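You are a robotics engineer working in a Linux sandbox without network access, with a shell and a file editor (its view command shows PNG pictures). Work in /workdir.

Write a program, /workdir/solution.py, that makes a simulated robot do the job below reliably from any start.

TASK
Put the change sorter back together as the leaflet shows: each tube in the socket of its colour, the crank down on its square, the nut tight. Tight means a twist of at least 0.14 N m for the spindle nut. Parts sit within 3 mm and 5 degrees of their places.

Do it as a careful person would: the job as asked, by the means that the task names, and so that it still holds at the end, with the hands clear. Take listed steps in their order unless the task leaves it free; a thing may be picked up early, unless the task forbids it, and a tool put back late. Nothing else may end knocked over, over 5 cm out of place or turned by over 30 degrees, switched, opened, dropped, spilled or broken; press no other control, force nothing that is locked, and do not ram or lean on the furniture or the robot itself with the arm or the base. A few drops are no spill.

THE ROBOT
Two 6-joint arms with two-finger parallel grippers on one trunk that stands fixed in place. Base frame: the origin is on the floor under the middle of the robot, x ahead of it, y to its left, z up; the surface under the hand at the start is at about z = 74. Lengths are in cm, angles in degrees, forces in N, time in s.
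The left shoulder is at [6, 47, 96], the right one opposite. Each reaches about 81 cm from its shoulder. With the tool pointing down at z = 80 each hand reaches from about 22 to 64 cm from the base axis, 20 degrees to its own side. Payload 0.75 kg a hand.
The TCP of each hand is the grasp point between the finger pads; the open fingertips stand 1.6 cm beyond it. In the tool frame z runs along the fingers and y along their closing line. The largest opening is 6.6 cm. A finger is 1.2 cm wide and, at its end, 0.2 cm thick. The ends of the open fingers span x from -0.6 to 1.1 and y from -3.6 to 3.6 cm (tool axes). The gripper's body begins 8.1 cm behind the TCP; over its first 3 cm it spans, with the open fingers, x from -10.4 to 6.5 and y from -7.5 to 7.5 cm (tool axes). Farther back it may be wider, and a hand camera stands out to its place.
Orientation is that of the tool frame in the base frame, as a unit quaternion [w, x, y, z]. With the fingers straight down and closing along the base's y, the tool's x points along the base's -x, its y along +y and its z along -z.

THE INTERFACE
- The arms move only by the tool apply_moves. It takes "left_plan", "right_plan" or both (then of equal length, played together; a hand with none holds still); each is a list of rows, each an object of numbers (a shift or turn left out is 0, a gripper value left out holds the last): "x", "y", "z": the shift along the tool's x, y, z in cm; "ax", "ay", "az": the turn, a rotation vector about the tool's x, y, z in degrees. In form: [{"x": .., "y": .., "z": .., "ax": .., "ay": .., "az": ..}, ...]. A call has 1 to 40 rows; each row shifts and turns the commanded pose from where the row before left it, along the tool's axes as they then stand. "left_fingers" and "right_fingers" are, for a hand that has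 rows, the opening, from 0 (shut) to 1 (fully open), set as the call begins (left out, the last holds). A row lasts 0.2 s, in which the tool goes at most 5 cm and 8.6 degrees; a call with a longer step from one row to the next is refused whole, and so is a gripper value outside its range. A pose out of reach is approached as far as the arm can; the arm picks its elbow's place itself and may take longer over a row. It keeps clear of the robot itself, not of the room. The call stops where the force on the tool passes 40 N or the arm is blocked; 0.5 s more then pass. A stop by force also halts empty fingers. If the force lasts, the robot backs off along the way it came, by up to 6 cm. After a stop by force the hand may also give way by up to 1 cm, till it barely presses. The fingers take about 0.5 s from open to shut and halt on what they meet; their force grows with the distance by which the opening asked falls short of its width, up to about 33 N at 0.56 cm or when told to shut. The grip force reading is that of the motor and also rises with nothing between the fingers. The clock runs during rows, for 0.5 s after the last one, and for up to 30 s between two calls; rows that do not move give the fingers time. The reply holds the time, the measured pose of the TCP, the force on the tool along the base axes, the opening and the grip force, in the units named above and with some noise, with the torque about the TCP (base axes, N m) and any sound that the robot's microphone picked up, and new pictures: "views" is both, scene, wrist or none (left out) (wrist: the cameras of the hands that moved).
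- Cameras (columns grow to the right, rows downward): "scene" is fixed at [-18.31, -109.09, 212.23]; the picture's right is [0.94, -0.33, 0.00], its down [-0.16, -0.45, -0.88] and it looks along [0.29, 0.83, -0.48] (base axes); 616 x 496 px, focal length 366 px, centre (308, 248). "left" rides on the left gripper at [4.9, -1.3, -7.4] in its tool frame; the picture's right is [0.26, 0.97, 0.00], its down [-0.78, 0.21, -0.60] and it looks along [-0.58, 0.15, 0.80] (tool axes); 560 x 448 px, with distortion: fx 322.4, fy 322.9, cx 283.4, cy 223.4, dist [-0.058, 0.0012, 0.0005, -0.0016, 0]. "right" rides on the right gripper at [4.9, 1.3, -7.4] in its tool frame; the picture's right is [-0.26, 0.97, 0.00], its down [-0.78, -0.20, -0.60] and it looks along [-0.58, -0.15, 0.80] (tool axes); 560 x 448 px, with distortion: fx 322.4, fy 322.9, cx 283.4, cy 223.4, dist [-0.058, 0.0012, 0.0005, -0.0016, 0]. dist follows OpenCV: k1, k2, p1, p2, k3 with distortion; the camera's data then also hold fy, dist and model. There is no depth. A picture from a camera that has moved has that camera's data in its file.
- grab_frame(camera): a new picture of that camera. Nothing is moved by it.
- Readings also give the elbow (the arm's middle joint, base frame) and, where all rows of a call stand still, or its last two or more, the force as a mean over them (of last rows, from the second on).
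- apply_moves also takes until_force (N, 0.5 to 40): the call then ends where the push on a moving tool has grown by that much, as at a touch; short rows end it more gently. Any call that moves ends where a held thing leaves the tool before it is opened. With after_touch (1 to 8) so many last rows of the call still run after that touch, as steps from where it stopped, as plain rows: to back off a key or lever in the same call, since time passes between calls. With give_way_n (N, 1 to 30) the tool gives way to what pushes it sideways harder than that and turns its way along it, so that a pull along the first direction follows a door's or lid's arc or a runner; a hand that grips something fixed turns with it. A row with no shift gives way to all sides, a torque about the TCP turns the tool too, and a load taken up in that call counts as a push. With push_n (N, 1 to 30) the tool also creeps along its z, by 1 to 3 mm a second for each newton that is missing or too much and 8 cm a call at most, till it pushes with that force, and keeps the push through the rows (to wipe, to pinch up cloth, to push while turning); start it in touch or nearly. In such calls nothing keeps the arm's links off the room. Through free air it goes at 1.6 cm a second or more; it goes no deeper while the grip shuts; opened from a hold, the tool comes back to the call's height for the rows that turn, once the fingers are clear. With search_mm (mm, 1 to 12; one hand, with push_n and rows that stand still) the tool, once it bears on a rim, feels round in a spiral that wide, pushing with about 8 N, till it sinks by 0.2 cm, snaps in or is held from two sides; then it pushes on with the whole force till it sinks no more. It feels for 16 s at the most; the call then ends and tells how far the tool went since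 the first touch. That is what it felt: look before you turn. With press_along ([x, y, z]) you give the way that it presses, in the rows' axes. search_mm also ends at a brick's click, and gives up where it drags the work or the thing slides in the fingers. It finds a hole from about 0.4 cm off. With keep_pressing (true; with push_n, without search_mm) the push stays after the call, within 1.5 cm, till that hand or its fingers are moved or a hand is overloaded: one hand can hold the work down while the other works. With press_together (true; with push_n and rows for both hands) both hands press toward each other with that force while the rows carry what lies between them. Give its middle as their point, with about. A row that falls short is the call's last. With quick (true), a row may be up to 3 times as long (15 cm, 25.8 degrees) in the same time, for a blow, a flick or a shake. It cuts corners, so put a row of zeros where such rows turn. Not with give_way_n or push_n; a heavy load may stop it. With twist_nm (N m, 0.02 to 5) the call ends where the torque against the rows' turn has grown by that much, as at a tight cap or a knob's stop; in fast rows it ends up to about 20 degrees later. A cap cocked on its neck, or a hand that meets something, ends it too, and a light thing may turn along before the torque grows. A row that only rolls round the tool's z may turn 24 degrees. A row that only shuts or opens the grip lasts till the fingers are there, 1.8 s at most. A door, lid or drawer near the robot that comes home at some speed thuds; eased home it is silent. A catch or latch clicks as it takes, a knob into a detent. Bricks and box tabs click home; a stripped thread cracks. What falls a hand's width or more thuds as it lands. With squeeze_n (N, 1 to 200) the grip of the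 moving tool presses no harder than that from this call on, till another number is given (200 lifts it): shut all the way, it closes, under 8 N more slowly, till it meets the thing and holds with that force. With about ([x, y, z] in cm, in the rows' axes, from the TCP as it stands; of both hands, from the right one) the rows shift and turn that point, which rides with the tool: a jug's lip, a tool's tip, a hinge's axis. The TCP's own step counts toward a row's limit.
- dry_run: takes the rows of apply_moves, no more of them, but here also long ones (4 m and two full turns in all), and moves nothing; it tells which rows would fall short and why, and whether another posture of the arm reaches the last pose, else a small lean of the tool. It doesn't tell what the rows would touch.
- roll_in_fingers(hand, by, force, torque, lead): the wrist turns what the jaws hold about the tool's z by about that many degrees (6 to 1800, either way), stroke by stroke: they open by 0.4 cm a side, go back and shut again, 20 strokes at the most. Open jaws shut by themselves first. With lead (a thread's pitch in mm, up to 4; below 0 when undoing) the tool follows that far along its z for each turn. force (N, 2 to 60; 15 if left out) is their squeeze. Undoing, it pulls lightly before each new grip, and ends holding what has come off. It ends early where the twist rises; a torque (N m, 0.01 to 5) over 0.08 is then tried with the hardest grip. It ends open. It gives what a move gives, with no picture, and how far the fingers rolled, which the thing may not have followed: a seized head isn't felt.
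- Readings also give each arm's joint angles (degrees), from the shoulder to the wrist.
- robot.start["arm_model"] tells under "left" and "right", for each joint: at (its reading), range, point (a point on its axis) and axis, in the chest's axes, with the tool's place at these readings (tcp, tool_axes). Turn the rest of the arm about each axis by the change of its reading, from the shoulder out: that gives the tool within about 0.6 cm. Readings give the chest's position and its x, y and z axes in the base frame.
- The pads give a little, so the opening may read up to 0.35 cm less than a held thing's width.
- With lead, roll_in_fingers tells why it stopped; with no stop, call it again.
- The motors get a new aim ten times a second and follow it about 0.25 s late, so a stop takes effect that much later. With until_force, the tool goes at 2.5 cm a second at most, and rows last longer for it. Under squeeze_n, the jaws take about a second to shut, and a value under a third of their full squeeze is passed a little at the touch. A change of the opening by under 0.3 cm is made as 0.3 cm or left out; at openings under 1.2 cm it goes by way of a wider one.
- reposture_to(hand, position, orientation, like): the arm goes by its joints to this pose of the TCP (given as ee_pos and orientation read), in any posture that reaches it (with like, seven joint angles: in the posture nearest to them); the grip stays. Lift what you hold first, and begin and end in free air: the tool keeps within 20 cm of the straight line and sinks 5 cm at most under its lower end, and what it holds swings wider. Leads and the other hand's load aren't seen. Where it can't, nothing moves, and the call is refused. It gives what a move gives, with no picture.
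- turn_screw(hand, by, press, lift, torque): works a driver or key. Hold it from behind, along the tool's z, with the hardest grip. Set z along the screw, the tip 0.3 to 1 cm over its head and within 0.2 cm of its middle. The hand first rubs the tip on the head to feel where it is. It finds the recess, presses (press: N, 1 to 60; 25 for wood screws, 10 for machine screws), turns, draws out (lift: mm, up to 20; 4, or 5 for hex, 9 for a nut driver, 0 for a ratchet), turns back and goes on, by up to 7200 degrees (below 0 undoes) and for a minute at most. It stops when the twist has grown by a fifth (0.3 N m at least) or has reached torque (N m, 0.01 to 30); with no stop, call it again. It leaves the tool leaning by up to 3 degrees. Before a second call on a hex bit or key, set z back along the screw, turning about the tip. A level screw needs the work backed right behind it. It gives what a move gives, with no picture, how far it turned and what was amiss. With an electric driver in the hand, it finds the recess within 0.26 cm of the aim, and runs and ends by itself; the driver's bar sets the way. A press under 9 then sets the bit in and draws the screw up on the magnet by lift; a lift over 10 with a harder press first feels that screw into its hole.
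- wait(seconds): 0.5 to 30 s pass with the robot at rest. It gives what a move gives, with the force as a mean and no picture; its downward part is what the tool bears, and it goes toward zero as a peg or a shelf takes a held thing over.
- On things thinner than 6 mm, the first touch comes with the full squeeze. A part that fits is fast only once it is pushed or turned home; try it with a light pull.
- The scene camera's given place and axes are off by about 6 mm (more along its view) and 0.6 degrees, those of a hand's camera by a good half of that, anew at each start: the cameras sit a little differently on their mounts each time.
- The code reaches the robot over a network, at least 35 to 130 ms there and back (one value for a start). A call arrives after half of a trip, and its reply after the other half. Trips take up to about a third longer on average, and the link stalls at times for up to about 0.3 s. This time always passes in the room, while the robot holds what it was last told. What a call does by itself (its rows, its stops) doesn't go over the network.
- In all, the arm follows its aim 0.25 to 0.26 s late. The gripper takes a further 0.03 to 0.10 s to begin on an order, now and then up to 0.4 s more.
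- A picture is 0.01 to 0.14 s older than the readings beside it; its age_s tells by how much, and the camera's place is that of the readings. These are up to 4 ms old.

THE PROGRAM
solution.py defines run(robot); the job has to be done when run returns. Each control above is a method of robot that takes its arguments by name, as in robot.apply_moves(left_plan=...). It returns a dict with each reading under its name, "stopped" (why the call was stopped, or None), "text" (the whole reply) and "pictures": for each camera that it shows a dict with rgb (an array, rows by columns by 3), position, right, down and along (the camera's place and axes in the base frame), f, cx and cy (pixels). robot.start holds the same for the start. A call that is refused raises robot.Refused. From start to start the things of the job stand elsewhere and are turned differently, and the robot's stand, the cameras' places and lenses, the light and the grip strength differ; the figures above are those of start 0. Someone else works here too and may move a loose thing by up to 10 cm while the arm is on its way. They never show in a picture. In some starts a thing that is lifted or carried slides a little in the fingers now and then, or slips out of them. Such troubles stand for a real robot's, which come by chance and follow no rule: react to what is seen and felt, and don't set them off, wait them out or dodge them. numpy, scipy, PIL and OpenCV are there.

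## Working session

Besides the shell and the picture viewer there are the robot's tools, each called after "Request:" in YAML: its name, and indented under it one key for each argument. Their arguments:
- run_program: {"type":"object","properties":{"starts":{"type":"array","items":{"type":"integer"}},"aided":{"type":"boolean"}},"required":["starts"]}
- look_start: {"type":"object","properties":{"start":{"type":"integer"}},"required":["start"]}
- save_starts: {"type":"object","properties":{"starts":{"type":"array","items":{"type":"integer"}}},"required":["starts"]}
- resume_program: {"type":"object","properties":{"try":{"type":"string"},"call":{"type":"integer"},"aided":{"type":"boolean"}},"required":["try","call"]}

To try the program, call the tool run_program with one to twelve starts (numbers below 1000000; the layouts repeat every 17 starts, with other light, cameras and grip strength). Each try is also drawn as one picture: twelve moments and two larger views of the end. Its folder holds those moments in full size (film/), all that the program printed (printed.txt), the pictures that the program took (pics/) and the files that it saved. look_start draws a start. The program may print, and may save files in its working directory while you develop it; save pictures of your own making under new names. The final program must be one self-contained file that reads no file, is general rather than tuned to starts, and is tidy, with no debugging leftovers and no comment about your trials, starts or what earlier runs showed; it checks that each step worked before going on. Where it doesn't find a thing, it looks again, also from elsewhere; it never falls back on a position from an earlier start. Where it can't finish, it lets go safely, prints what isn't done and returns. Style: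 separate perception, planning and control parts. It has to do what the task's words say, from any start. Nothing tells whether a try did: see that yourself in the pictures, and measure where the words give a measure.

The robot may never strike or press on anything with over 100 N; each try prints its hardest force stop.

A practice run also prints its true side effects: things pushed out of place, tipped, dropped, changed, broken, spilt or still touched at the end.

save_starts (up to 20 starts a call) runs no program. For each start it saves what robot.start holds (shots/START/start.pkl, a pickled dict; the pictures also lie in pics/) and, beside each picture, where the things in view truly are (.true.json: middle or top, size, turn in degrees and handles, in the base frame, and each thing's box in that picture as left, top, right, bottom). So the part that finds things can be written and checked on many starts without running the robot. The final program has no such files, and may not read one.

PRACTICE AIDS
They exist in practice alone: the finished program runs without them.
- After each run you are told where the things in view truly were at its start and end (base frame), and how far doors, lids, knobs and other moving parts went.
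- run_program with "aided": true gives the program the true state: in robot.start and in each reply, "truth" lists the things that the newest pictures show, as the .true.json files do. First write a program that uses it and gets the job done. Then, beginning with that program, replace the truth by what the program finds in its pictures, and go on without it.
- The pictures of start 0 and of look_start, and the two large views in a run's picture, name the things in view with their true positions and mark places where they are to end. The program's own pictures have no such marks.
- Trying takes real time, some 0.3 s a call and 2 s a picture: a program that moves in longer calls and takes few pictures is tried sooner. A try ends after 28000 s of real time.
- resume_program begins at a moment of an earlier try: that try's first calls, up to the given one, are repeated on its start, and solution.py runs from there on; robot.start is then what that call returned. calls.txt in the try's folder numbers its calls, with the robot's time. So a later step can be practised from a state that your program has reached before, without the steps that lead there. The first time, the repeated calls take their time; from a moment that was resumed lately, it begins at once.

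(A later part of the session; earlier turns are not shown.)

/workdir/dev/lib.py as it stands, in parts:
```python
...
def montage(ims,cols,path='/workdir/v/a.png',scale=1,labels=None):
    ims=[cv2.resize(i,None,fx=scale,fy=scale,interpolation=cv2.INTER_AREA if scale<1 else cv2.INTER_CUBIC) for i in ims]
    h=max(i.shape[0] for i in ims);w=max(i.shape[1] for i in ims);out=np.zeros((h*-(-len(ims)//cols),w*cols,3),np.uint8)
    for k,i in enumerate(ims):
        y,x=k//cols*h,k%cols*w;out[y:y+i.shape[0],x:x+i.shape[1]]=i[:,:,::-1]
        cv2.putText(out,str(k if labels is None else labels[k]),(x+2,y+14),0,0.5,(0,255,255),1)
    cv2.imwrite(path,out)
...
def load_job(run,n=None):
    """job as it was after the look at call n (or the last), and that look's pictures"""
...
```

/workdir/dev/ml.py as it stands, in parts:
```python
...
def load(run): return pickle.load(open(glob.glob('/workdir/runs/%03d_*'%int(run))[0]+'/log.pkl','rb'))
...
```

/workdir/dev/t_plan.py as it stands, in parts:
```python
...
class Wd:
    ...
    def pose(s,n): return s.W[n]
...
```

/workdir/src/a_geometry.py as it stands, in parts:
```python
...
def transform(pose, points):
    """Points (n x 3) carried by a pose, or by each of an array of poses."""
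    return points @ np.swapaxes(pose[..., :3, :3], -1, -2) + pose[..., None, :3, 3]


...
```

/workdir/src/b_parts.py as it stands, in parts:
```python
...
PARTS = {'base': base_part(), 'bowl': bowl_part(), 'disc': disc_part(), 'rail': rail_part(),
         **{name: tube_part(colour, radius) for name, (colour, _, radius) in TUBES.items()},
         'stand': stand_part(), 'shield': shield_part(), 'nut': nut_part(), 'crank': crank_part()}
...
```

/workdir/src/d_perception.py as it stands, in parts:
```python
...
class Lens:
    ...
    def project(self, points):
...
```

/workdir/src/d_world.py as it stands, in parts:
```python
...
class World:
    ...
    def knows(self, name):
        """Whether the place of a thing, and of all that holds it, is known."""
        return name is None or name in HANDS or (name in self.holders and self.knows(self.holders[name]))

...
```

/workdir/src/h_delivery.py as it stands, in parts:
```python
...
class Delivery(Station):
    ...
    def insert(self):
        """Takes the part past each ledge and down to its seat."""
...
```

```bash
cd /workdir; cat src/d_world.py
```

```text
# =============================================================================
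# Perception: where the hands and the parts truly are
# =============================================================================

TABLE_LEVEL = 74.0
WORK_AREA = np.array([[16, -56], [86, 62]])
TABLE_SPOTS = np.array([(x, y, 0) for x in np.arange(19, 83, 3.0) for y in np.arange(-52, 58, 3.0)])


def covariance(lengths, angles):
    """Covariance of a twist with these standard deviations."""
    return np.diag(np.r_[np.broadcast_to(lengths, 3), np.radians(np.broadcast_to(angles, 3))] ** 2)


def on_table(length, angle, pose=np.eye(4)):
    """Covariance of a part at this pose that may slide and turn on the table."""
    tilt = 0.05 if is_standing(pose) else 3
    carry = np.kron(np.eye(2), pose[:3, :3].T)
    return carry @ covariance((length, length, tilt / 20), (tilt, tilt, angle)) @ carry.T


def upright(pose):
    """The pose stood upright at z = 0."""
    return shift(*pose[:2, 3]) @ turn('z', yaw_of(pose))


def is_standing(pose):
    """Whether a part at this pose over the table stands on it as it should."""
    return lean_of(pose) < 5 and abs(pose[2, 3]) < 0.2


class World:
    """A Kalman filter over the errors of both arms and the poses of the parts.

    Each pose is kept in the frame of its holder: the table, a hand or another part.
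    """

    OFFSETS = np.array([1.3, 0.6, 0.6, 2.7, 2.2, 3.2])
    GIVE = np.array([0, 0.4, 0.6, 0.3, 0.3, 0])
    FLEX = np.array([0.1, 0.1, 0.12, 0.15, 0.15, 0.15])
    FLEX_TRAVEL = 40.0
    MODEL_ERROR = covariance(0.012, 0.12)
    TIP_ERROR = covariance((1.0, 1.0, 0.25), 90)       # how far the TCP is from where it is read

    def __init__(self, start):
        cameras = [hand + ' camera' for hand in HANDS]
        sizes = {**dict.fromkeys(HANDS, 18), **dict.fromkeys(['table', *cameras, *PARTS], 6)}
        ends = np.cumsum(list(sizes.values()))
        self.slots = {name: slice(end - size, end) for (name, size), end in zip(sizes.items(), ends)}
        self.spread = np.zeros((ends[-1],) * 2)
        self.linkages = {hand: Linkage(hand) for hand in HANDS}
        self.holders, self.poses, self.joints, self.openings = {}, {}, {}, {}
        self.put('table', None, shift(z=TABLE_LEVEL), covariance((0, 0, 0.3), 0))
        for hand, camera in zip(HANDS, cameras):
            self.put(camera, hand, CAMERA_MOUNT[hand], covariance(0.25, 0.4))
            self.joints[hand] = read_joints(hand, start)
            self._block(hand)[:] = np.diag(np.r_[self.OFFSETS, self.GIVE, self.FLEX] ** 2)
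            self.observe(None, hand, self.pose(hand), np.linalg.inv(self.TIP_ERROR))
        self.read(start)

    def _block(self, name):
        return self.spread[self.slots[name], self.slots[name]]

    def _map(self, name, rows):
        """Makes the errors of one name this linear function of all the errors."""
        change = np.eye(len(self.spread))
        change[self.slots[name]] = rows
        self.spread = change @ self.spread @ change.T

    def read(self, reply):
        """Takes in the readings of a reply."""
        for hand in HANDS:
            joints = read_joints(hand, reply)
            kept = np.exp(-np.abs(joints - self.joints[hand]).max() / self.FLEX_TRAVEL)
            self.linkages[hand].errors[2] *= kept
            self._map(hand, np.eye(len(self.spread))[self.slots[hand]] * np.repeat([1, 1, kept], 6)[:, None])
            self._block(hand)[12:, 12:] += np.diag(self.FLEX ** 2) * (1 - kept ** 2)
            self.joints[hand], self.openings[hand] = joints, reply[hand + '_gripper_width']

    def locate(self, name):
        """A pose in the base frame, and the twist there that each of the errors gives it."""
        motion = np.zeros((6, len(self.spread)))
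        if name is None:
            return np.eye(4), motion
        if name in HANDS:
            frames, pose = self.linkages[name].chain(self.joints[name])
            twists = joint_twists(frames)
            motion[:, self.slots[name]] = np.hstack([twists, twists * joint_loads(self.joints[name]), twists])
        else:
            holder, motion = self.locate(self.holders[name])
            pose = holder @ self.poses[name]
            motion[:, self.slots[name]] = adjoint(pose)
        return pose, motion

    def between(self, frame, name):
        """A pose in the frame of another, and the twist in its own axes that each error gives it."""
        (origin, origin_motion), (pose, motion) = self.locate(frame), self.locate(name)
        return inverse(origin) @ pose, adjoint(inverse(pose)) @ (motion - origin_motion)

    def pose(self, name, frame=None):
        return self.between(frame, name)[0]

    def doubt(self, name, frame=None):
        """Covariance of a pose in the frame of another."""
        motion = self.between(frame, name)[1]
        return motion @ self.spread @ motion.T

    def knows(self, name):
        """Whether the place of a thing, and of all that holds it, is known."""
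        return name is None or name in HANDS or (name in self.holders and self.knows(self.holders[name]))

    def parts(self):
        return [name for name in PARTS if self.knows(name)]

    def put(self, name, holder, pose, spread):
        self.holders[name], self.poses[name] = holder, pose
        self._map(name, 0)
        self._block(name)[:] = spread

    def forget(self, name):
        del self.holders[name], self.poses[name]

    def loosen(self, name, spread):
        self._block(name)[:] += spread

    def play(self, name, slide, give=0.0):
        """Covariance of how a held part slides and swings on the pads, and how they give."""
        carry = adjoint(inverse(self.poses[name]) @ shift(z=0.7))
        return carry @ covariance((slide, give, slide), (10 * give, 25 * slide, 10 * give)) @ carry.T

    def hand_over(self, name, holder, spread):
        """Gives a part, where it is, to another holder."""
        self.poses[name], motion = self.between(holder, name)
        self.holders[name] = holder
        self._map(name, motion)
        self.loosen(name, spread)

    def observe(self, frame, name, pose, information, gradient=0):
        """Takes in what is known of a pose in the frame of another."""
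        total, identity = np.zeros(len(self.spread)), np.eye(len(self.spread))
        for _ in range(3):
            estimate, motion = self.between(frame, name)
            pull = motion.T @ (gradient - information @ pose_twist(inverse(pose) @ estimate))
            damping = np.linalg.inv(identity + self.spread @ motion.T @ information @ motion)
            step = damping @ (self.spread @ pull - total)
            total += step
            for hand in HANDS:
                self.linkages[hand].errors += step[self.slots[hand]].reshape(3, 6)
            for body in self.poses:
                self.poses[body] = self.poses[body] @ twist_pose(step[self.slots[body]])
        spread = damping @ self.spread
        self.spread = (spread + spread.T) / 2

    def take_in(self, hand, name, sighting):
        """Takes in a sighting by a hand's camera, trusting it no more than the models deserve."""
        share = np.linalg.inv(np.eye(6) + sighting.information @ self.MODEL_ERROR)
        self.observe(hand + ' camera', name, sighting.pose, share @ sighting.information, share @ sighting.gradient)

    def balls(self, hand):
        """Centres and radii of balls that cover an arm, without its fingers."""
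        return self.linkages[hand].balls(self.joints[hand], BODY_BALLS)


def is_good(seen):
    return seen is not None and seen.edges > 0.42 and seen.colours > np.interp(seen.edges, [0.45, 0.6], [0.5, 0.25])


def is_bad(seen):
    if seen.shown < 0.55:
        return seen.shown > 0.3 and seen.edges < 0.25
    return seen.edges < 0.4 or (seen.edges < 0.55 and seen.colours < 0.25)


def worth_of(seen):
    return seen.edges * seen.colours * seen.shown ** 0.3


def in_line_with(shape, pose, bodies):
    """Those of the bodies, in a camera's frame, that may hide some of a body at this pose."""
    middle, chosen = transform(pose, shape.centre[None])[0], []
    for body, place in bodies:
        centre = transform(place, body.centre[None])[0]
        nearest = middle * np.clip(centre @ middle / (middle @ middle), 0, 1)
        if np.linalg.norm(centre - nearest) < shape.radius + body.radius:
            chosen.append((body, place))
    return chosen


class Search:
    """Seeks a lost part in any pose, on the table or on other things, in pictures from different places."""

    # camera: its pose over the table; rays: to the patches of the part's key colour; areas: theirs, at 1 cm;
    # channels: how blue the bare table looks, the saturation and the brightness, each by a telling difference.
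    View = namedtuple('View', 'picture camera rays areas channels')
    # host: what holds the part, if it has fallen into a seat, else the table.
    Fit = namedtuple('Fit', 'worth pose host sure')
    CAMERA_ERROR, GUESS_ERROR = covariance(0.12, 0.3), covariance(0.3, 4)

    def __init__(self, world, name, random):
        self.world, self.part, self.random = world, PARTS[name], random
        self.seats = [SEATS[name], STAND_SEAT] if name == 'shield' else [SEATS[name]]
        self.origin = self.focus = transform(world.pose(name, 'table'), self.part.shape.centre[None])[0]
        self.views, self.bodies, self.leads = [], [], []
        rolls = range(0, 360 if self.part.symmetry == 360 else 181, 30)
        pitches = (0, -22, 22) if self.part.symmetry > 90 else (0,)
        self.turns = np.array([turn('z', yaw) @ turn('y', pitch) @ turn('x', roll)
                               for yaw, pitch, roll in product(range(0, 360, 20), pitches, rolls)])

    def likely_places(self, count):
        """Points over the table, round and under the focus, at which to look for the part."""
        return np.c_[self.random.normal(self.focus[:2], 4.5, (count, 2)), self.random.uniform(1, self.focus[2] + 2, count)]

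    def others(self, view, pose):
        """The known parts that may hide the lost one at this pose, in the camera's frame."""
        table = inverse(view.camera)
        return in_line_with(self.part.shape, table @ pose, [(shape, table @ place) for shape, place in self.bodies])

    def room(self, points):
        """Least distance from the points to the table and to the known parts."""
        return min(points[:, 2].min(),
                   *(shape.distance(transform(inverse(pose), points)).min() for shape, pose in self.bodies))

    def view_of(self, picture):
        camera = self.world.pose(picture.hand + ' camera', 'table')
        bare = np.isinf(picture.cover).astype(np.uint8)
        for shape, pose in self.bodies:
            points = transform(inverse(camera) @ pose, shape.samples)
            if unit(points)[:, 2].max() > 0.55:
                cv2.fillConvexPoly(bare, cv2.convexHull(picture.lens.project(points).astype(np.int32)), 0)
        bare = cv2.erode(bare, np.ones((7, 7), np.uint8))
        middles, areas = (np.concatenate([column[:6] for column in columns]) for columns in
                          zip(picture.blobs(self.part.key[0]), picture.blobs(self.part.key[0], bare)))
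        red, green, blue = cv2.split(cv2.GaussianBlur(picture.image, (0, 0), 1.5))
        channels = cv2.merge([np.where(bare, (blue - red) / (red + green + blue + 1e-3), np.nan) / 0.012,
                              picture.hsv[..., 1] / 0.06, np.log(picture.hsv[..., 2] + 0.02) / 0.5])
        return self.View(picture, camera, unit(picture.lens.rays(middles)) @ camera[:3, :3].T,
                         areas / picture.lens.focal.prod(), channels)

    def seeds(self):
        """Points, with their covariances, at which the newest rays cross earlier ones; the likeliest first."""
        new, slack, crossings = self.views[0], self.part.key[2] + 0.2, []
        for old in self.views[1:]:
            eyes = np.array([new.camera[:3, 3], old.camera[:3, 3]])
            for i, j in product(range(len(new.rays)), range(len(old.rays))):
                rays = np.array([new.rays[i], old.rays[j]])
                across = np.eye(3) - rays[:, None] * rays[:, :, None]
                doubt = np.linalg.pinv(across.sum(0))
                point = doubt @ np.einsum('kij,kj->i', across, eyes)
                miss = np.linalg.norm(across[0] @ (point - eyes[0]))
                shares = np.array([new.areas[i], old.areas[j]]) * ((point - eyes) ** 2).sum(1) / self.part.patch
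                if (rays[0] @ rays[1] < 0.98 and miss < 1.5 * slack and -2 < point[2] < 24 and shares.max() > 0.1
                        and (point[:2] > WORK_AREA[0] - 5).all() and (point[:2] < WORK_AREA[1] + 5).all()):
                    cost = (miss / slack + np.abs(np.log(shares)).mean() + abs(self.room(point[None]) - 1.5) / 3
                            + np.linalg.norm((point - self.origin)[:2]) / 12)
                    crossings.append((cost, point, doubt * slack ** 2))
        seeds = []
        for _, point, doubt in sorted(crossings, key=lambda crossing: crossing[0]):
            if all(np.linalg.norm(point - other) > 2 * slack for other, _ in seeds):
                seeds.append((point, doubt))
        return seeds[:3]

    def marks_worth(self, view, pose):
        """How well a picture shows the marks of the part at this pose; below 0 if they are lacking."""
        lens, pose, worth = view.picture.lens, inverse(view.camera) @ pose, 0
        for channel, higher, lower, normals in self.part.marks:
            points = transform(pose, np.array([higher, lower]))
            shown = (((unit(inverse(pose)[:3, 3] - higher) * normals).sum(1) > 0.4)
                     & lens.sees(points, view.picture.cover).all(0))
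            first, second = sample(view.channels, lens.project(points))[..., channel]
            worth += 0.3 * np.nansum(np.clip(first - second - 0.25, -1, 1)[shown]) / max(shown.sum(), 4)
        return worth

    def guesses(self, point, doubt):
        """The poses about a seed, with their covariances, that best match the newest picture."""
        shape, key, view = self.part.shape, shift(*self.part.key[1]), self.views[0]
        poses = shift(*point) @ self.turns @ inverse(key)
        lowest = transform(poses, shape.samples)[..., 2].min(1)
        guesses = []
        for pose in poses[lowest > -0.2 * shape.radius - 1.5 * doubt[2, 2] ** 0.5]:
            spread = covariance(0, 9)
            spread[:3, :3] = pose[:3, :3].T @ doubt @ pose[:3, :3]
            spread = adjoint(key) @ spread @ adjoint(key).T
            near, score = seek_outline(shape, inverse(view.camera) @ pose, spread, view.picture,
                                       self.others(view, pose), self.random)
            guesses.append((score + self.marks_worth(view, view.camera @ near), view.camera @ near, spread))
        return [guess[1:] for guess in sorted(guesses, key=lambda guess: -guess[0])[:16]]

    def refine(self, pose, spread, homes):
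        """Fits a guess to all the pictures, twice over."""
        shape = self.part.shape
        for widening in (1, 0.3):
            doubt, sightings = widening * spread, []
            for view in self.views[::-1]:
                expected, doubt = inverse(view.camera) @ pose, doubt + self.CAMERA_ERROR
                others = self.others(view, pose)
                near, score = seek_outline(shape, expected, doubt, view.picture, others, self.random)
                seen = fit_outline(shape, near, expected, doubt, view.picture, others) if np.isfinite(score) else None
                sightings += [seen] if seen else []
                if is_good(seen):
                    pose, doubt = view.camera @ seen.pose, np.linalg.inv(np.linalg.inv(doubt) + seen.information)
        marks = sum(self.marks_worth(view, pose) for view in self.views)
        worths = np.array([worth_of(seen) for seen in sightings if is_good(seen)])
        host = next((host for host, home in homes.items()
                     if gap(home, pose)[0] < 0.5 and lean_of(pose) < 8), 'table')
        marked = marks > 0.08 or not self.part.marks or host != 'table'
        sure = (worths > 0.36).sum() >= 2 if marked else marks >= 0 and (worths > 0.55).sum() >= 3
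        self.log.append((marks, sightings))
        return self.Fit(marks + sum(map(worth_of, sightings)) + 0.03 * pose[2, 2], pose, host,
                        sure and not any(map(is_bad, sightings)))

    def add(self, picture):
        """Takes in a picture; returns the fit of the part, once it is sure."""
        world = self.world
        self.bodies = [(PARTS[name].shape, world.pose(name, 'table')) for name in world.parts()]
        self.views = [self.view_of(picture), *self.views[:2]]
        homes = {seat.host: world.pose(seat.host, 'table') @ seat.pose for seat in self.seats if world.knows(seat.host)}
        guesses = [(pose, self.GUESS_ERROR) for pose in (*homes.values(), *self.leads)]
        guesses += [guess for seed in self.seeds() for guess in self.guesses(*seed)]
        self.log = []
        fits = [self.refine(*guess, homes) for guess in guesses]
        self.log = list(zip(fits, self.log))
        fits = [fit for fit in sorted(fits, key=lambda fit: -fit.worth)
                if fit.worth > 0.7 and abs(self.room(transform(fit.pose, self.part.shape.edges[:, :3]))) < 0.5]
        self.leads = [fit.pose for fit in fits[:3]]
        self.focus = transform(fits[0].pose, self.part.shape.centre[None])[0] if fits else self.origin
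        return fits[0] if fits and fits[0].sure else None


class Vision:
    """Finds the parts in the hand cameras' pictures and keeps the world up to date."""

    def __init__(self, world, start):
        self.world = world
        self.lenses = {hand: Lens(start['pictures'][hand]) for hand in HANDS}
        self.greys = {hand: [] for hand in HANDS}
        self.misses = dict.fromkeys(PARTS, 0)
        self.last_poses = {'base': shift(45, 0, TABLE_LEVEL)}
        self.searches, self.fitted = {}, set()
        self.random = np.random.default_rng(0)
        world.put('shield', 'stand', STAND_SEAT.pose, covariance((0.3, 0.05, 0.03), (2, 0.3, 0.5)))
        self.log = []

    def develop(self, hand, data):
        """The picture that a hand's camera has just taken, by the table's colour in its first ones."""
        lens, rgb, greys, cover = self.lenses[hand], data['rgb'], self.greys[hand], self.cover(hand)
        if len(greys) < 5:
            spots = transform(self.world.pose('table', hand + ' camera'), TABLE_SPOTS[TABLE_SPOTS[:, 0] < 68])
            spots = spots[lens.sees(spots, cover) & (np.linalg.norm(spots, axis=1) > 25)]
            if len(spots) > 35:
                greys.append(np.median(sample(cv2.blur(rgb, (5, 5)), lens.project(spots)[None])[0], 0))
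        return Picture(hand, lens, rgb, np.median(greys or rgb[np.isinf(cover)], 0), cover)

    def cover(self, hand):
        """Depth of the robot at each pixel of a hand's camera."""
        world, camera = self.world, hand + ' camera'
        centres, radii = world.balls(OTHER_HAND[hand])
        return self.lenses[hand].cover([(world.pose(each, camera), world.openings[each]) for each in HANDS], 3,
                                       zip(transform(inverse(world.pose(camera)), centres), radii))

    def calibrate(self, picture):
        """Finds how the camera sits on its hand from the empty fingers."""
        world, hand = self.world, picture.hand
        fingers, expected = Fingers(world.openings[hand]), world.pose(hand, hand + ' camera')
        spread = world.doubt(hand, hand + ' camera') + World.MODEL_ERROR
        picture.cover = np.full_like(picture.cover, np.inf)
        pose, _ = seek_outline(fingers, expected, spread, picture, (), self.random)
        sighting = fit_outline(fingers, pose, expected, spread, picture, (), (12, 6, 3))
        if sighting and sighting.edges > 0.5:
            world.take_in(hand, hand, sighting)
        picture.cover = self.cover(hand)

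    def others(self, picture, name, pose):
        """The parts that may hide some of a part at this pose, in the camera's frame."""
        world = self.world
        places = {other: world.pose(other, picture.hand + ' camera') for other in world.parts() if other != name}
        places.update({other: pose @ world.poses[other] for other in world.poses if world.holders[other] == name})
        return in_line_with(PARTS[name].shape, pose, [(PARTS[other].shape, place) for other, place in places.items()])

    def sight(self, picture, name, slack=0):
        """Fits a known part to the picture, near where it is thought to be."""
        camera, shape = picture.hand + ' camera', PARTS[name].shape
        expected = self.world.pose(name, camera)
        spread = self.world.doubt(name, camera) + 4 * World.MODEL_ERROR + slack
        others = self.others(picture, name, expected)
        pose, score = seek_outline(shape, expected, spread, picture, others, self.random)
        return fit_outline(shape, pose, expected, spread, picture, others) if np.isfinite(score) else None

    def track(self, picture, name):
        """Follows a part; tells if it is where it should be, or None if the picture cannot tell."""
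        world = self.world
        if np.linalg.norm(world.pose(name, picture.hand + ' camera')[:3, 3]) > 62:
            return None
        seen = self.sight(picture, name)
        if seen is None or seen.shown < 0.12:
            return None
        if name not in self.fitted and (seen.edges < 0.58 or not is_good(seen)):
            holder = world.holders[name]
            slack = (world.play(name, 0.3, 0.03) if holder in HANDS else
                     on_table(0.8, 6, world.poses[name]) if holder == 'table' else covariance(0.35, 5))
            loose = self.sight(picture, name, slack)
            if is_good(loose) and loose.shown > 0.3 and loose.edges > seen.edges + 0.09:
                world.loosen(name, slack)
                seen = loose
        self.log.append((picture.hand, name, seen))
        if is_good(seen):
            world.take_in(picture.hand, name, seen)
            return True
        return False if is_bad(seen) else None

    def seeds(self, picture, name, level):
        """Places at this level over the table, not yet taken, at which the picture shows a part's key colour."""
        world, colour = self.world, PARTS[name].key[0]
        camera = world.pose(picture.hand + ' camera', 'table')
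        middles, areas = picture.blobs(colour)
        rays = picture.lens.rays(middles) @ camera[:3, :3].T
        depths = (level - camera[2, 3]) / np.minimum(rays[:, 2], -1e-3)
        places = camera[:3, 3] + depths[:, None] * rays
        shares = areas * (depths / picture.lens.focal[0]) ** 2 / PARTS[name].patch
        usable = ((depths < 70) & (shares > 0.15) & (shares < 3.5)
                  & ((places[:, :2] > WORK_AREA[0]) & (places[:, :2] < WORK_AREA[1])).all(1))
        for other in world.parts():
            if other != name:
                local, shape = transform(world.pose('table', other), places), PARTS[other].shape
                usable &= ((local < shape.low - 0.3) | (local > shape.high + 0.3))[:, :2].any(1)
        return places[usable][:4]

    def guesses(self, picture, name):
        """Poses on the table near which a part may stand; one that was lost may not have moved."""
        part, key = PARTS[name], np.array(PARTS[name].key[1])
        for place, yaw in product(self.seeds(picture, name, key[2]), range(0, part.symmetry, 20)):
            yield shift(*place) @ turn('z', yaw) @ shift(*-key)
        if name in self.last_poses:
            yield upright(self.last_poses[name])

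    def discover(self, picture, name):
        """The best sighting of a part anywhere on the table."""
        part, camera = PARTS[name], picture.hand + ' camera'
        table, table_doubt = self.world.pose('table', camera), self.world.doubt('table', camera)
        key, slack, guesses = shift(*part.key[1]), part.key[2], []
        for guess in self.guesses(picture, name):
            carry, ray = adjoint(inverse(guess)), unit(inverse(table @ guess @ key)[:3, 3])
            free = carry @ table_doubt @ carry.T + on_table(30, 9, guess)
            across = (np.eye(3) - np.outer(ray, ray)) @ adjoint(inverse(key))[:3] / slack
            spread = np.linalg.inv(np.linalg.inv(free) + across.T @ across)
            others = self.others(picture, name, table @ guess)
            guesses.append((*seek_outline(part.shape, table @ guess, spread, picture, others, self.random),
                            spread, others))
        sightings = []
        for pose, _, spread, others in sorted(guesses, key=lambda guess: -guess[1])[:3]:
            pose, _ = seek_outline(part.shape, pose, spread / 3, picture, others, self.random)
            sightings.append(fit_outline(part.shape, pose, pose, spread, picture, others))
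        return max(filter(None, sightings), key=worth_of, default=None)

    def find(self, picture, name):
        """Seeks a part anywhere on the table; tells if it was found."""
        world, seen = self.world, self.discover(picture, name)
        shown, colours = (0.4, 0.5) if name == 'base' else (0.8, 0.7)
        if not is_good(seen) or seen.shown < shown or seen.colours < colours:
            return False
        world.put(name, 'table', upright(world.pose(picture.hand + ' camera', 'table') @ seen.pose), on_table(20, 30))
        world.take_in(picture.hand, name, seen)
        return True

    def retrieve(self, picture, name):
        """Goes on with the search for a lost part; tells if it was found."""
        fit = self.searches[name].add(picture)
        if fit:
            if fit.host == 'table' and is_standing(fit.pose):
                self.world.put(name, 'table', upright(fit.pose), on_table(0.3, 3))
            else:
                self.world.put(name, fit.host, self.world.pose('table', fit.host) @ fit.pose, covariance(0.2, 2.5))
            del self.searches[name]
            note('found', name, fit.host, fit.pose[:3, 3], 'z', fit.pose[:3, 2], 'yaw', yaw_of(fit.pose), fit.worth)
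        return bool(fit)

    def lose(self, name):
        """Forgets where a part is; one that can be picked up may have come to lie in any pose."""
        note('lose', name)
        world = self.world
        poses = {each: world.pose(each) for each in world.parts()}
        if name in SEATS:
            self.searches[name] = Search(world, name, self.random)
        world.forget(name)
        self.last_poses.update({each: pose for each, pose in poses.items() if not world.knows(each)})
        self.misses[name] = 0

    def update(self, pictures):
        """Follows the known parts and seeks the missing ones; returns the names of those seen."""
        world, verdicts = self.world, {}
        for picture in pictures:
            for name in PARTS:
                if world.knows(name):
                    verdicts.setdefault(name, []).append(self.track(picture, name))
                elif name not in (*world.poses, *self.searches) and (name == 'base' or world.knows('base')):
                    verdicts.setdefault(name, []).append(self.find(picture, name) or None)
            for name in list(self.searches) if world.knows('base') else ():
                verdicts.setdefault(name, []).append(self.retrieve(picture, name) or None)
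        if 'rail' in self.fitted and any(verdicts.get('rail', ())):
            verdicts['base'].append(True)       # the rail shows where the base is, which it largely hides
        for name, verdict in verdicts.items():
            self.misses[name] = 0 if any(verdict) else self.misses[name] + verdict.count(False)
        return {name for name, verdict in verdicts.items() if any(verdict)}
```

```bash
cd /workdir; grep -n "load_job" -A22 dev/lib.py | head -60; cat > /tmp/c.py <<'EOF'
import sys;sys.path.insert(0,'/workdir/dev')
from lib import *
# usage: name half scale run:call ... crops round a part
name,half,sc=sys.argv[1],int(sys.argv[2]),float(sys.argv[3]);ims=[];lab=[]
for a in sys.argv[4:]:
    run,ns=a.split(':')
    for n in ns.split(','):
        j,p=load_job(run,int(n))
        for pic in p:
            if not j.world.knows(name): continue
            T=j.world.pose(name,pic.hand+' camera');c=transform(T,PARTS[name].shape.centre[None])
            if c[0,2]<1: continue
            u,v=pic.lens.project(c)[0].astype(int)
            if not(0<u<560 and 0<v<448): continue
            h=int(half*12/np.linalg.norm(c))
            im=(np.clip(pic.image*.55,0,1)**.75*255).astype(np.uint8);im=cv2.getRectSubPix(im,(2*h,2*h),(float(u),float(v)))
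            ims.append(cv2.resize(im,(int(2*half*sc),)*2,interpolation=cv2.INTER_CUBIC));lab.append('%s %s%s'%(run[-3:],n,pic.hand[0]))
montage(ims,4,labels=lab)
EOF
cp /tmp/c.py dev/crop.py; python3 dev/crop.py nut 60 3 038_start332:275,277,292,294,296,301,305,461
```

```text
55:def load_job(run,n=None):
56-    """job as it was after the look at call n (or the last), and that look's pictures"""
57-    R=records(run);G={'Workbench':type('W',(),{'look':0}),'np':np}
58-    looks=[(i,x[2]) for i,x in enumerate(R) if x[0]=='note' and x[1]=='look' and (n is None or x[2]['n']<=n)];i,L=looks[-1]
59-    src=open('/workdir/dev/rec.py').read();src=src[src.index('def _restore'):src.index('def checkpoint')];exec(src,globals())
60-    reply=[x for x in R[:i] if x[0]=='apply_moves'][-1][2]
61-    class Rb: start=reply
62-    j=_restore(Rb,L['state']);pics=[j.bench.vision.develop(h,reply['pictures'][h]) for h in HANDS if h in reply['pictures']];j.bench.pictures=pics
63-    return j,pics
64-def note(*a): print(*[np.r_[x[:3],np.degrees(x[3:])] if isinstance(x,np.ndarray) and x.shape==(6,) else x for x in a])
65-def checkpoint(*a): pass
```

View /workdir/v/a.png

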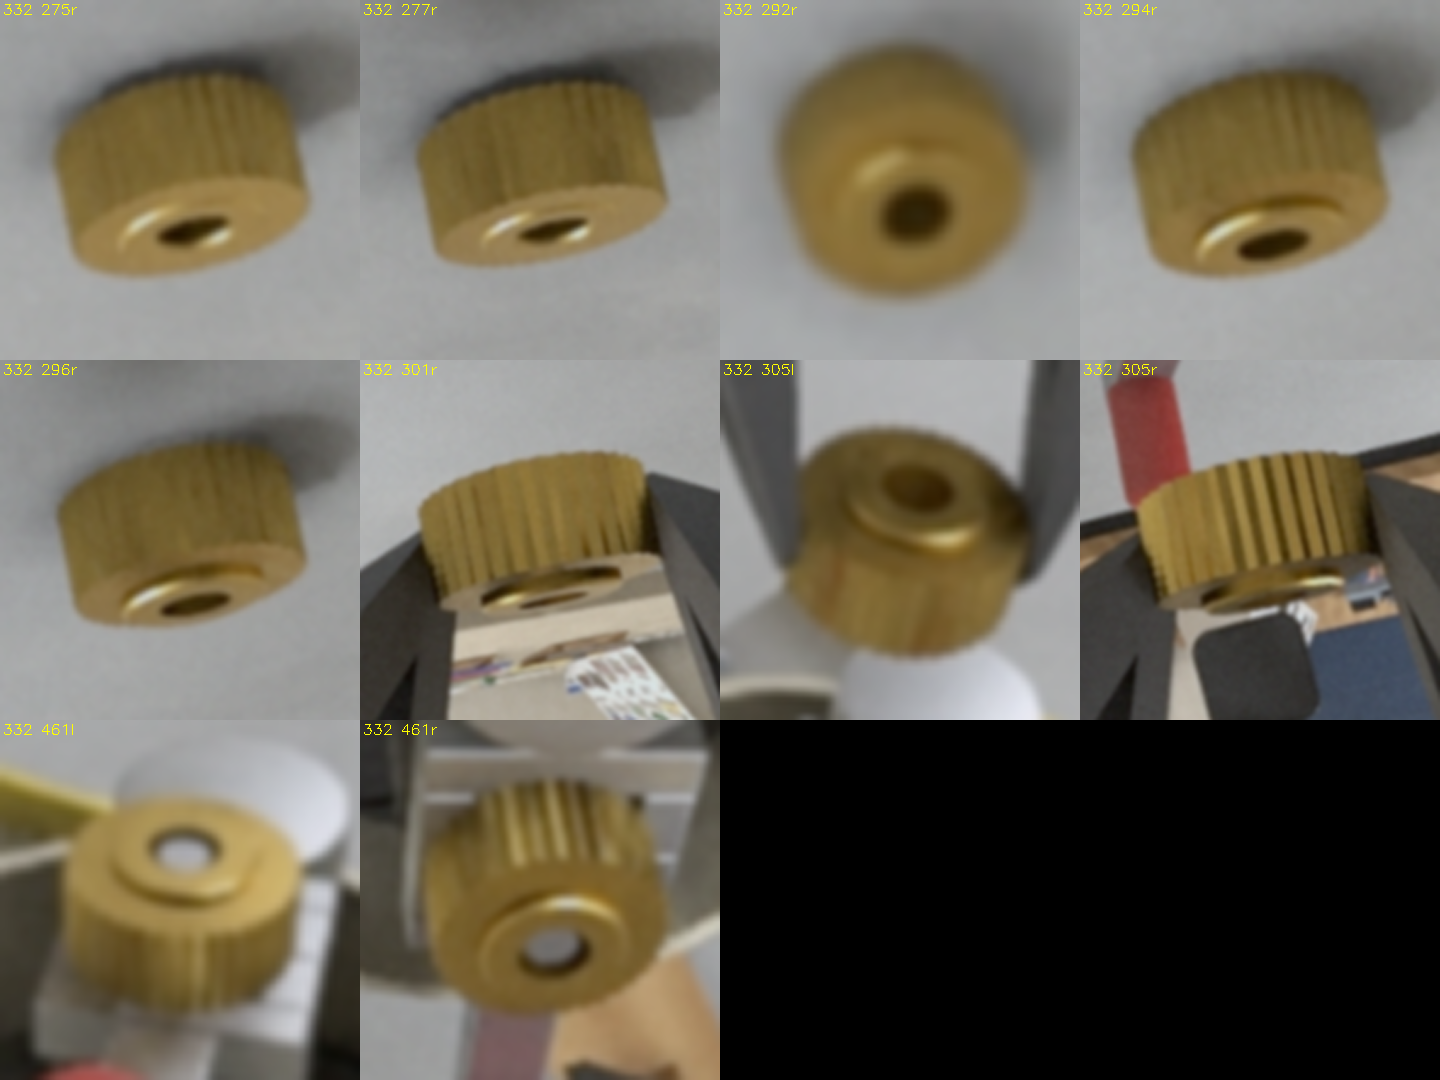

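```bash
cd /workdir; for d in runs/035* runs/036* runs/037* runs/038*; do echo "$(basename $d) $(grep -E 'landed nut.*True|home nut|pulled' $d/log.txt | sed -E 's/.*(landed|home|pulled)[^[]*\[[-0-9.]+ [-0-9.]+ ([-0-9.]+).*/\1 \2/' | head -9 | tr '\n' ' ')"; done; python3 - <<'EOF'
import json
for t in json.load(open('/workdir/shots/0/pics/000_scene.true.json'))['things']:
    if 'nut' in t['name']: print(t)
EOF
cat src/a_geometry.py | sed -n 75,223p
```

```text
035_start54 home 0.05 landed 0.03 home 0.04 pulled 0.02 
035_start56 
035_start58 landed 0.01 home -0.00 pulled 0.00 
035_start59 landed 0.04 home 0.04 pulled 0.03 
035_start61 
035_start66 home -0.02 landed 0.00 home 0.04 pulled 0.02 
035_start68 
035_start70 landed -0.00 home -0.04 pulled -0.06 home -0.77 home -0.69 
035_start72 landed -0.00 home 0.01 pulled 0.00 
035_start74 landed 0.04 home 0.04 pulled 0.02 
035_start80 landed 0.03 home 0.04 pulled 0.04 
035_start81 
036_start102 
036_start104 landed -0.07 home -0.08 pulled -0.00 
036_start105 home -0.08 landed 0.01 home 0.01 pulled -0.01 
036_start106 landed -0.02 home -0.02 pulled -0.04 
037_start307 landed -0.01 home -0.02 pulled -0.05 
037_start311 landed 0.02 home 0.01 pulled 0.00 
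037_start312 landed 0.07 home 0.05 pulled 0.06 
037_start313 
037_start314 landed 0.02 home 0.01 pulled 0.01 
037_start315 landed -0.01 home -0.01 pulled -0.05 
037_start316 landed -0.02 home -0.01 pulled -0.01 
037_start317 home -0.01 landed 0.02 home 0.04 pulled 0.00 
037_start318 
037_start319 home -0.08 landed 0.05 home 0.02 pulled -0.00 
037_start320 landed 0.00 home -0.01 pulled -0.01 
037_start321 home 0.04 landed 0.02 home 0.01 pulled 0.00 
038_start324 landed -0.09 home -0.11 pulled -0.11 
038_start325 landed 0.01 home -0.00 pulled -0.06 
038_start326 home -0.09 landed -0.04 home -0.03 pulled -0.02 
038_start327 landed 0.04 home 0.03 pulled 0.02 
038_start328 landed 0.04 home 0.03 pulled -0.02 
038_start329 landed 0.01 home -0.01 pulled -0.00 
038_start330 landed -0.01 home -0.01 pulled -0.02 
038_start331 landed 0.04 home 0.04 pulled 0.02 
038_start332 landed -0.34 home -0.78 pulled 0.72 landed -0.69 home -0.98 pulled 0.23 landed -0.41 home -0.87 pulled 0.92 
038_start333 landed 0.00 home -0.00 pulled -0.01 
038_start335 landed 0.02 home 0.03 pulled 0.03 
038_start337 landed 0.02 home 0.02 
{'name': 'spindle nut', 'centre': [37.6, -9.6, 74.7], 'size': [2.8, 2.8, 1.4], 'yaw': -20.0, 'tilt': 0, 'foot_top_z': [74.0, 75.4], 'box': [350, 391, 356, 398]}
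    twist = pose_twist(inverse(first) @ second)
    return np.linalg.norm(twist[:3]), np.degrees(np.linalg.norm(twist[3:]))


def yaw_of(pose):
    return np.degrees(np.arctan2(pose[1, 0], pose[0, 0]))


def lean_of(pose):
    """Angle between the z axis of a pose and the vertical."""
    return np.degrees(np.arccos(np.clip(pose[..., 2, 2], -1, 1)))


def wrap(degrees, period=360):
    return (degrees + period / 2) % period - period / 2


def unit(vectors):
    return vectors / np.maximum(np.linalg.norm(vectors, axis=-1, keepdims=True), 1e-9)


Box = namedtuple('Box', 'x y z colour bevel', defaults=[0.03])
Ring = namedtuple('Ring', 'centre inner outer z colour bevel', defaults=[0.03])
Hole = namedtuple('Hole', 'centre radius z')
Outline = namedtuple('Outline', 'points tangents outward rim colours probes')


class Shape:
    """A rigid body made of boxes and upright rings, sampled along its edges."""

    def __init__(self, step, *pieces):
        self.step = step
        self.edges, self.walls, self.boxes, self.rings = [], [], [], []
        for piece in pieces:
            {Box: self._add_box, Ring: self._add_ring, Hole: self._add_hole}[type(piece)](*piece)
        self.edges = np.vstack(self.edges)
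        self.walls = np.vstack(self.walls or [np.zeros((0, 5))])
        self.boxes = np.reshape(self.boxes, (-1, 8))
        self.rings = np.reshape(self.rings, (-1, 7))
        points = self.edges[:, :3]
        self.low, self.high = points.min(0), points.max(0)
        self.centre, self.radius = (self.low + self.high) / 2, np.linalg.norm(self.high - self.low) / 2
        self.samples = points[np.unique(np.round(points / 1.3), axis=0, return_index=True)[1]]

    def _stations(self, low, high):
        count = max(1, round((high - low) / self.step))
        return low + (np.arange(count) + 0.5) / count * (high - low)

    def _add_edge(self, points, tangent, first_normal, second_normal, bevel, colour):
        vectors = np.broadcast_arrays(points, tangent, first_normal, second_normal)
        self.edges.append(np.hstack([*vectors, np.tile([bevel, colour], (len(points), 1))]))

    def _add_box(self, x, y, z, colour, bevel):
        limits, axes = np.sort([x, y, z], axis=1).astype(float), np.eye(3)
        self.boxes.append([*limits[:, 0], *limits[:, 1], bevel, colour])
        for along, i, j in product(range(3), (0, 1), (0, 1)):
            u, v = (along + 1) % 3, (along + 2) % 3
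            low, high = limits[along]
            if high - low >= 0.35:
                points = (self._stations(low + bevel, high - bevel)[:, None] * axes[along]
                          + limits[u, i] * axes[u] + limits[v, j] * axes[v])
                self._add_edge(points, axes[along], (2 * i - 1) * axes[u], (2 * j - 1) * axes[v],
                               bevel, colour)

    def _add_circle(self, centre, radius, z, up, outward, bevel, colour):
        count = max(14, round(2 * np.pi * radius / self.step))
        radial = turn('z', np.arange(count) * 360 / count)[:, :3, 0]
        self._add_edge(np.r_[centre, z] + radius * radial, np.cross([0, 0, 1], radial),
                       [0, 0, up], outward * radial, bevel, colour)

    def _add_ring(self, centre, inner, outer, z, colour, bevel):
        self.rings.append([*centre, *z, inner, outer, bevel])
        for level, up in zip(z, (-1, 1)):
            self._add_circle(centre, outer, level, up, 1, bevel, colour)
            if inner > 0:
                self._add_circle(centre, inner, level, up, -1, 0, ANY)
        levels = self._stations(z[0] + bevel, z[1] - bevel)
        self.walls.append([[*centre, level, outer, colour] for level in levels])

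    def _add_hole(self, centre, radius, z):
        self._add_circle(centre, radius, z, 1, -1, 0, ANY)

    def outline(self, eye):
        """Edge points that face the eye; rim marks those on a silhouette."""
        points, tangents, first, second, bevel, colours = np.split(self.edges, [3, 6, 9, 12, 13], 1)
        sight = unit(eye - points)
        faces = np.stack([(first * sight).sum(1) > 0, (second * sight).sum(1) > 0])
        rim, facing = faces[0] != faces[1], faces.any(0)
        middle = unit(first + second)
        outward = unit(np.cross(tangents, sight))
        outward *= np.sign((outward * middle).sum(1, keepdims=True))
        points = points + bevel * (np.where(rim[:, None], outward, middle) - first - second)
        probes = points + (0.04 + 0.3 * bevel) * middle
        groups = [[column[facing] for column in (points, tangents, outward, rim, colours[:, 0], probes)]]

        offset = eye[:2] - self.walls[:, :2]
        ratio = self.walls[:, 3] / np.maximum(np.linalg.norm(offset, axis=1), 1e-6)
        walls, offset, ratio = self.walls[ratio < 0.83], offset[ratio < 0.83], ratio[ratio < 0.83]
        for side in (-1, 1):
            angle = np.arctan2(offset[:, 1], offset[:, 0]) + side * np.arccos(ratio)
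            outward = np.c_[np.cos(angle), np.sin(angle), 0 * angle]
            points = walls[:, :3] + walls[:, 3:4] * outward
            groups.append([points, np.tile([0, 0, 1.0], (len(walls), 1)), outward,
                           np.ones(len(walls), bool), walls[:, 4], points + 0.04 * outward])
        return Outline(*map(np.concatenate, zip(*groups)))

    def hides(self, points, eye):
        """Which of the points this body hides from the eye."""
        ray = eye - points
        ray[np.abs(ray) < 1e-9] = 1e-9
        hidden = np.zeros(len(points), bool)
        for box in self.boxes[self.boxes[:, 7] != GLASS]:
            inset = 0.3 * box[6]
            low, high = (box[:3] + inset - points) / ray, (box[3:6] - inset - points) / ray
            hidden |= (np.maximum(np.minimum(low, high).max(1), 0)
                       < np.minimum(np.maximum(low, high).min(1), 1))
        a = (ray[:, :2] ** 2).sum(1)
        for x, y, bottom, top, inner, outer, bevel in self.rings:
            offset = points[:, :2] - [x, y]
            b, c = (offset * ray[:, :2]).sum(1), (offset ** 2).sum(1)
            root = np.sqrt(np.maximum(b * b - a * (c - outer ** 2), 0))
            low = (bottom + 0.3 * bevel - points[:, 2]) / ray[:, 2]
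            high = (top - 0.3 * bevel - points[:, 2]) / ray[:, 2]
            enter = np.maximum(np.maximum(np.minimum(low, high), (-b - root) / a), 0)
            leave = np.minimum(np.minimum(np.maximum(low, high), (-b + root) / a), 1)
            widest = np.maximum(a * enter ** 2 + 2 * b * enter, a * leave ** 2 + 2 * b * leave) + c
            hidden |= (enter < leave) & (widest > inner ** 2)
        return hidden

    def resting(self, angles):
        """Poses of the body, over the origin of a floor, rolled about x by each of the angles."""
        poses = about((0, 0, self.centre[2]), turn('x', np.array(angles, float)))
        return shift(z=-transform(poses, self.edges[:, :3])[..., 2].min(-1)) @ poses

    def distance(self, points):
        """Signed distance from each point to the body."""
        def outside(excess):
            return np.linalg.norm(np.maximum(excess, 0), axis=1) + np.minimum(excess.max(1), 0)

        nearest = np.full(len(points), np.inf)
        for box in self.boxes:
            nearest = np.minimum(nearest, outside(np.maximum(box[:3] - points, points - box[3:6])))
        for x, y, bottom, top, inner, outer, _ in self.rings:
            radial = np.hypot(points[:, 0] - x, points[:, 1] - y)
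            excess = np.c_[np.maximum(radial - outer, inner - radial if inner else -outer),
                           np.maximum(bottom - points[:, 2], points[:, 2] - top)]
            nearest = np.minimum(nearest, outside(excess))
        return nearest
```

```bash
cd /workdir; cat > dev/landstat.py <<'EOF'
import re,glob,sys,collections,numpy as np
D=collections.defaultdict(list)
for d in sorted(sum([glob.glob('/workdir/runs/%s*'%p) for p in sys.argv[1:]],[])):
    for l in open(d+'/log.txt'):
        m=re.search(r'landed (.*) (\d+) \[(.*)\] ([-0-9.]+) (True|False)',l)
        if m: D[m[1].split()[-1]].append((float(m[4]),m[5]=='True',int(m[2])))
for n,v in D.items():
    v=np.array(v);f=v[v[:,1]==0,0]
    print(n,'tries',len(v),'ok',int(v[:,1].sum()),'first-try %.2f'%v[v[:,2]==0,1].mean(),'partial(<-.14)',(f<-.14).sum(),np.sort(f[f<-.1]))
EOF
python3 dev/landstat.py 035 037 038; sed -n '/pick bowl/,/done bowl/p' runs/038_start328/log.txt | cut -c1-140;  sed -n '/ 436 \|^43[0-9]/,/^47[0-9]/p' runs/038_start325/log.txt | cut -c1-140
```

```text
tube tries 149 ok 136 first-try 0.93 partial(<-.14) 2 [-0.23 -0.2 ]
shield tries 50 ok 31 first-try 0.85 partial(<-.14) 4 [-0.48 -0.41 -0.33 -0.24]
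rail tries 40 ok 31 first-try 0.84 partial(<-.14) 4 [-0.57 -0.27 -0.23 -0.16 -0.11]
bowl tries 109 ok 72 first-try 0.79 partial(<-.14) 6 [-0.36 -0.32 -0.21 -0.19 -0.19 -0.17]
disc tries 40 ok 32 first-try 0.78 partial(<-.14) 2 [-0.23 -0.17]
crank tries 80 ok 30 first-try 0.44 partial(<-.14) 0 []
nut tries 61 ok 38 first-try 0.74 partial(<-.14) 3 [-0.21 -0.21 -0.15 -0.13 -0.13]
176  390 pick bowl right 1.82 lean 0 tip 0 table
184  420 grip bowl 0.19 0.34 [0.06 0.00 -0.15 | -0.0 0.2 0.0]
186  422 station bowl table right 0.32 0.00
190  430 CHECKPOINT hover bowl
191  432 home bowl [-0.05 0.02 -0.07 | 0.1 0.2 0.2]
194  437 released bowl True [-0.05 0.02 -0.00 | 0.0 -0.0 -0.0] True
194  437 pick bowl right 1.83 lean 25 tip 0 base
202  452 grip bowl 0.26 0.34 [0.03 0.00 -0.09 | -0.0 0.1 0.0]
204  454 station bowl base right 0.89 0.00
210  475 CHECKPOINT hover bowl
211  477 aimed bowl [0.03 0.09 7.68 | 0.1 -0.3 0.1]
213  480 landed bowl 0 [0.13 -0.07 6.42 | -0.6 -0.3 -0.3] -0.83 True
215  483 lower bowl [0.13 0.54 5.15 | 0.9 0.8 -0.5]
217  487 lower bowl [0.22 0.64 4.77 | 1.4 1.3 -0.6]
219  490 lower bowl [0.22 0.71 4.62 | 1.7 1.4 -0.5]
219  490 trouble in seat the bowl jams
220  493 trouble the bowl jams
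222  494 station bowl base right 0.90 0.00
228  511 CHECKPOINT hover bowl
230  514 aimed bowl [-0.18 0.06 7.83 | 0.0 0.3 0.0]
232  517 landed bowl 0 [0.19 -0.09 6.34 | -1.2 -0.5 -0.3] -0.91 True
234  520 lower bowl [0.13 0.57 5.21 | 1.1 1.1 -0.3]
236  523 lower bowl [0.18 0.75 4.92 | 1.6 1.1 -0.1]
236  523 trouble in seat the bowl jams
237  526 trouble the bowl jams
239  528 station bowl base right 0.77 0.00
243  535 CHECKPOINT hover bowl
245  538 aimed bowl [0.08 -0.03 7.67 | -0.2 0.1 0.1]
247  541 landed bowl 0 [0.20 -0.10 6.39 | -1.6 -1.0 0.1] -0.86 True
249  544 lower bowl [0.16 0.56 5.42 | 0.9 0.5 -0.2]
251  547 lower bowl [0.14 0.74 5.19 | 1.8 0.9 -0.2]
251  547 trouble in seat the bowl jams
252  550 trouble the bowl jams
254  552 station bowl base right 0.67 0.00
258  559 CHECKPOINT hover bowl
259  560 aimed bowl [0.01 0.03 7.60 | -0.2 0.0 -0.1]
261  564 landed bowl 0 [0.25 -0.02 6.48 | -0.4 -0.5 -0.2] -0.77 True
263  567 lower bowl [0.16 -0.00 4.01 | -0.2 -0.2 -0.1]
265  570 lower bowl [0.03 -0.08 1.94 | -2.0 0.6 -0.3]
267  573 aimed bowl [0.00 -0.01 1.12 | -0.1 0.0 2.0]
269  576 landed bowl 0 [0.16 0.05 0.71 | 2.0 1.1 -0.8] 0.02 False
272  580 aimed bowl [-0.05 0.06 1.24 | -0.1 -0.2 -1.8]
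274  584 landed bowl 1 [0.10 0.06 0.73 | 2.8 0.7 0.1] 0.04 False
278  589 aimed bowl [-0.04 -0.05 1.09 | 0.0 0.1 2.2]
280  592 landed bowl 2 [0.11 0.02 0.52 | 2.0 0.9 -0.3] -0.17 False
283  596 aimed bowl [0.04 0.00 1.10 | 0.2 -0.1 -2.3]
285  599 landed bowl 3 [0.16 0.04 0.48 | 2.4 0.7 -0.1] -0.21 False
288  604 aimed bowl [0.03 0.04 1.21 | -0.1 -0.2 1.4]
290  607 landed bowl 4 [0.09 -0.03 0.09 | 0.1 0.2 -0.7] -0.60 True
291  608 home bowl [0.10 0.03 0.07 | -0.0 0.0 -0.0]
294  613 released bowl True [0.05 0.04 0.04 | 0.0 -0.2 0.8] True
294  613 CHECKPOINT done bowl
430  974 stroke True
431  975 strokes True 0.15 []
436  992 stroke True
441 1009 stroke True
442 1010 strokes True 0.03 []
448 1027 stroke False
451 1033 missed nut 0.00
454 1037 trouble the base is not where it was
456 1039 lose base
461 1056 station nut base right 8.06 180
472 1098 stroke True
```

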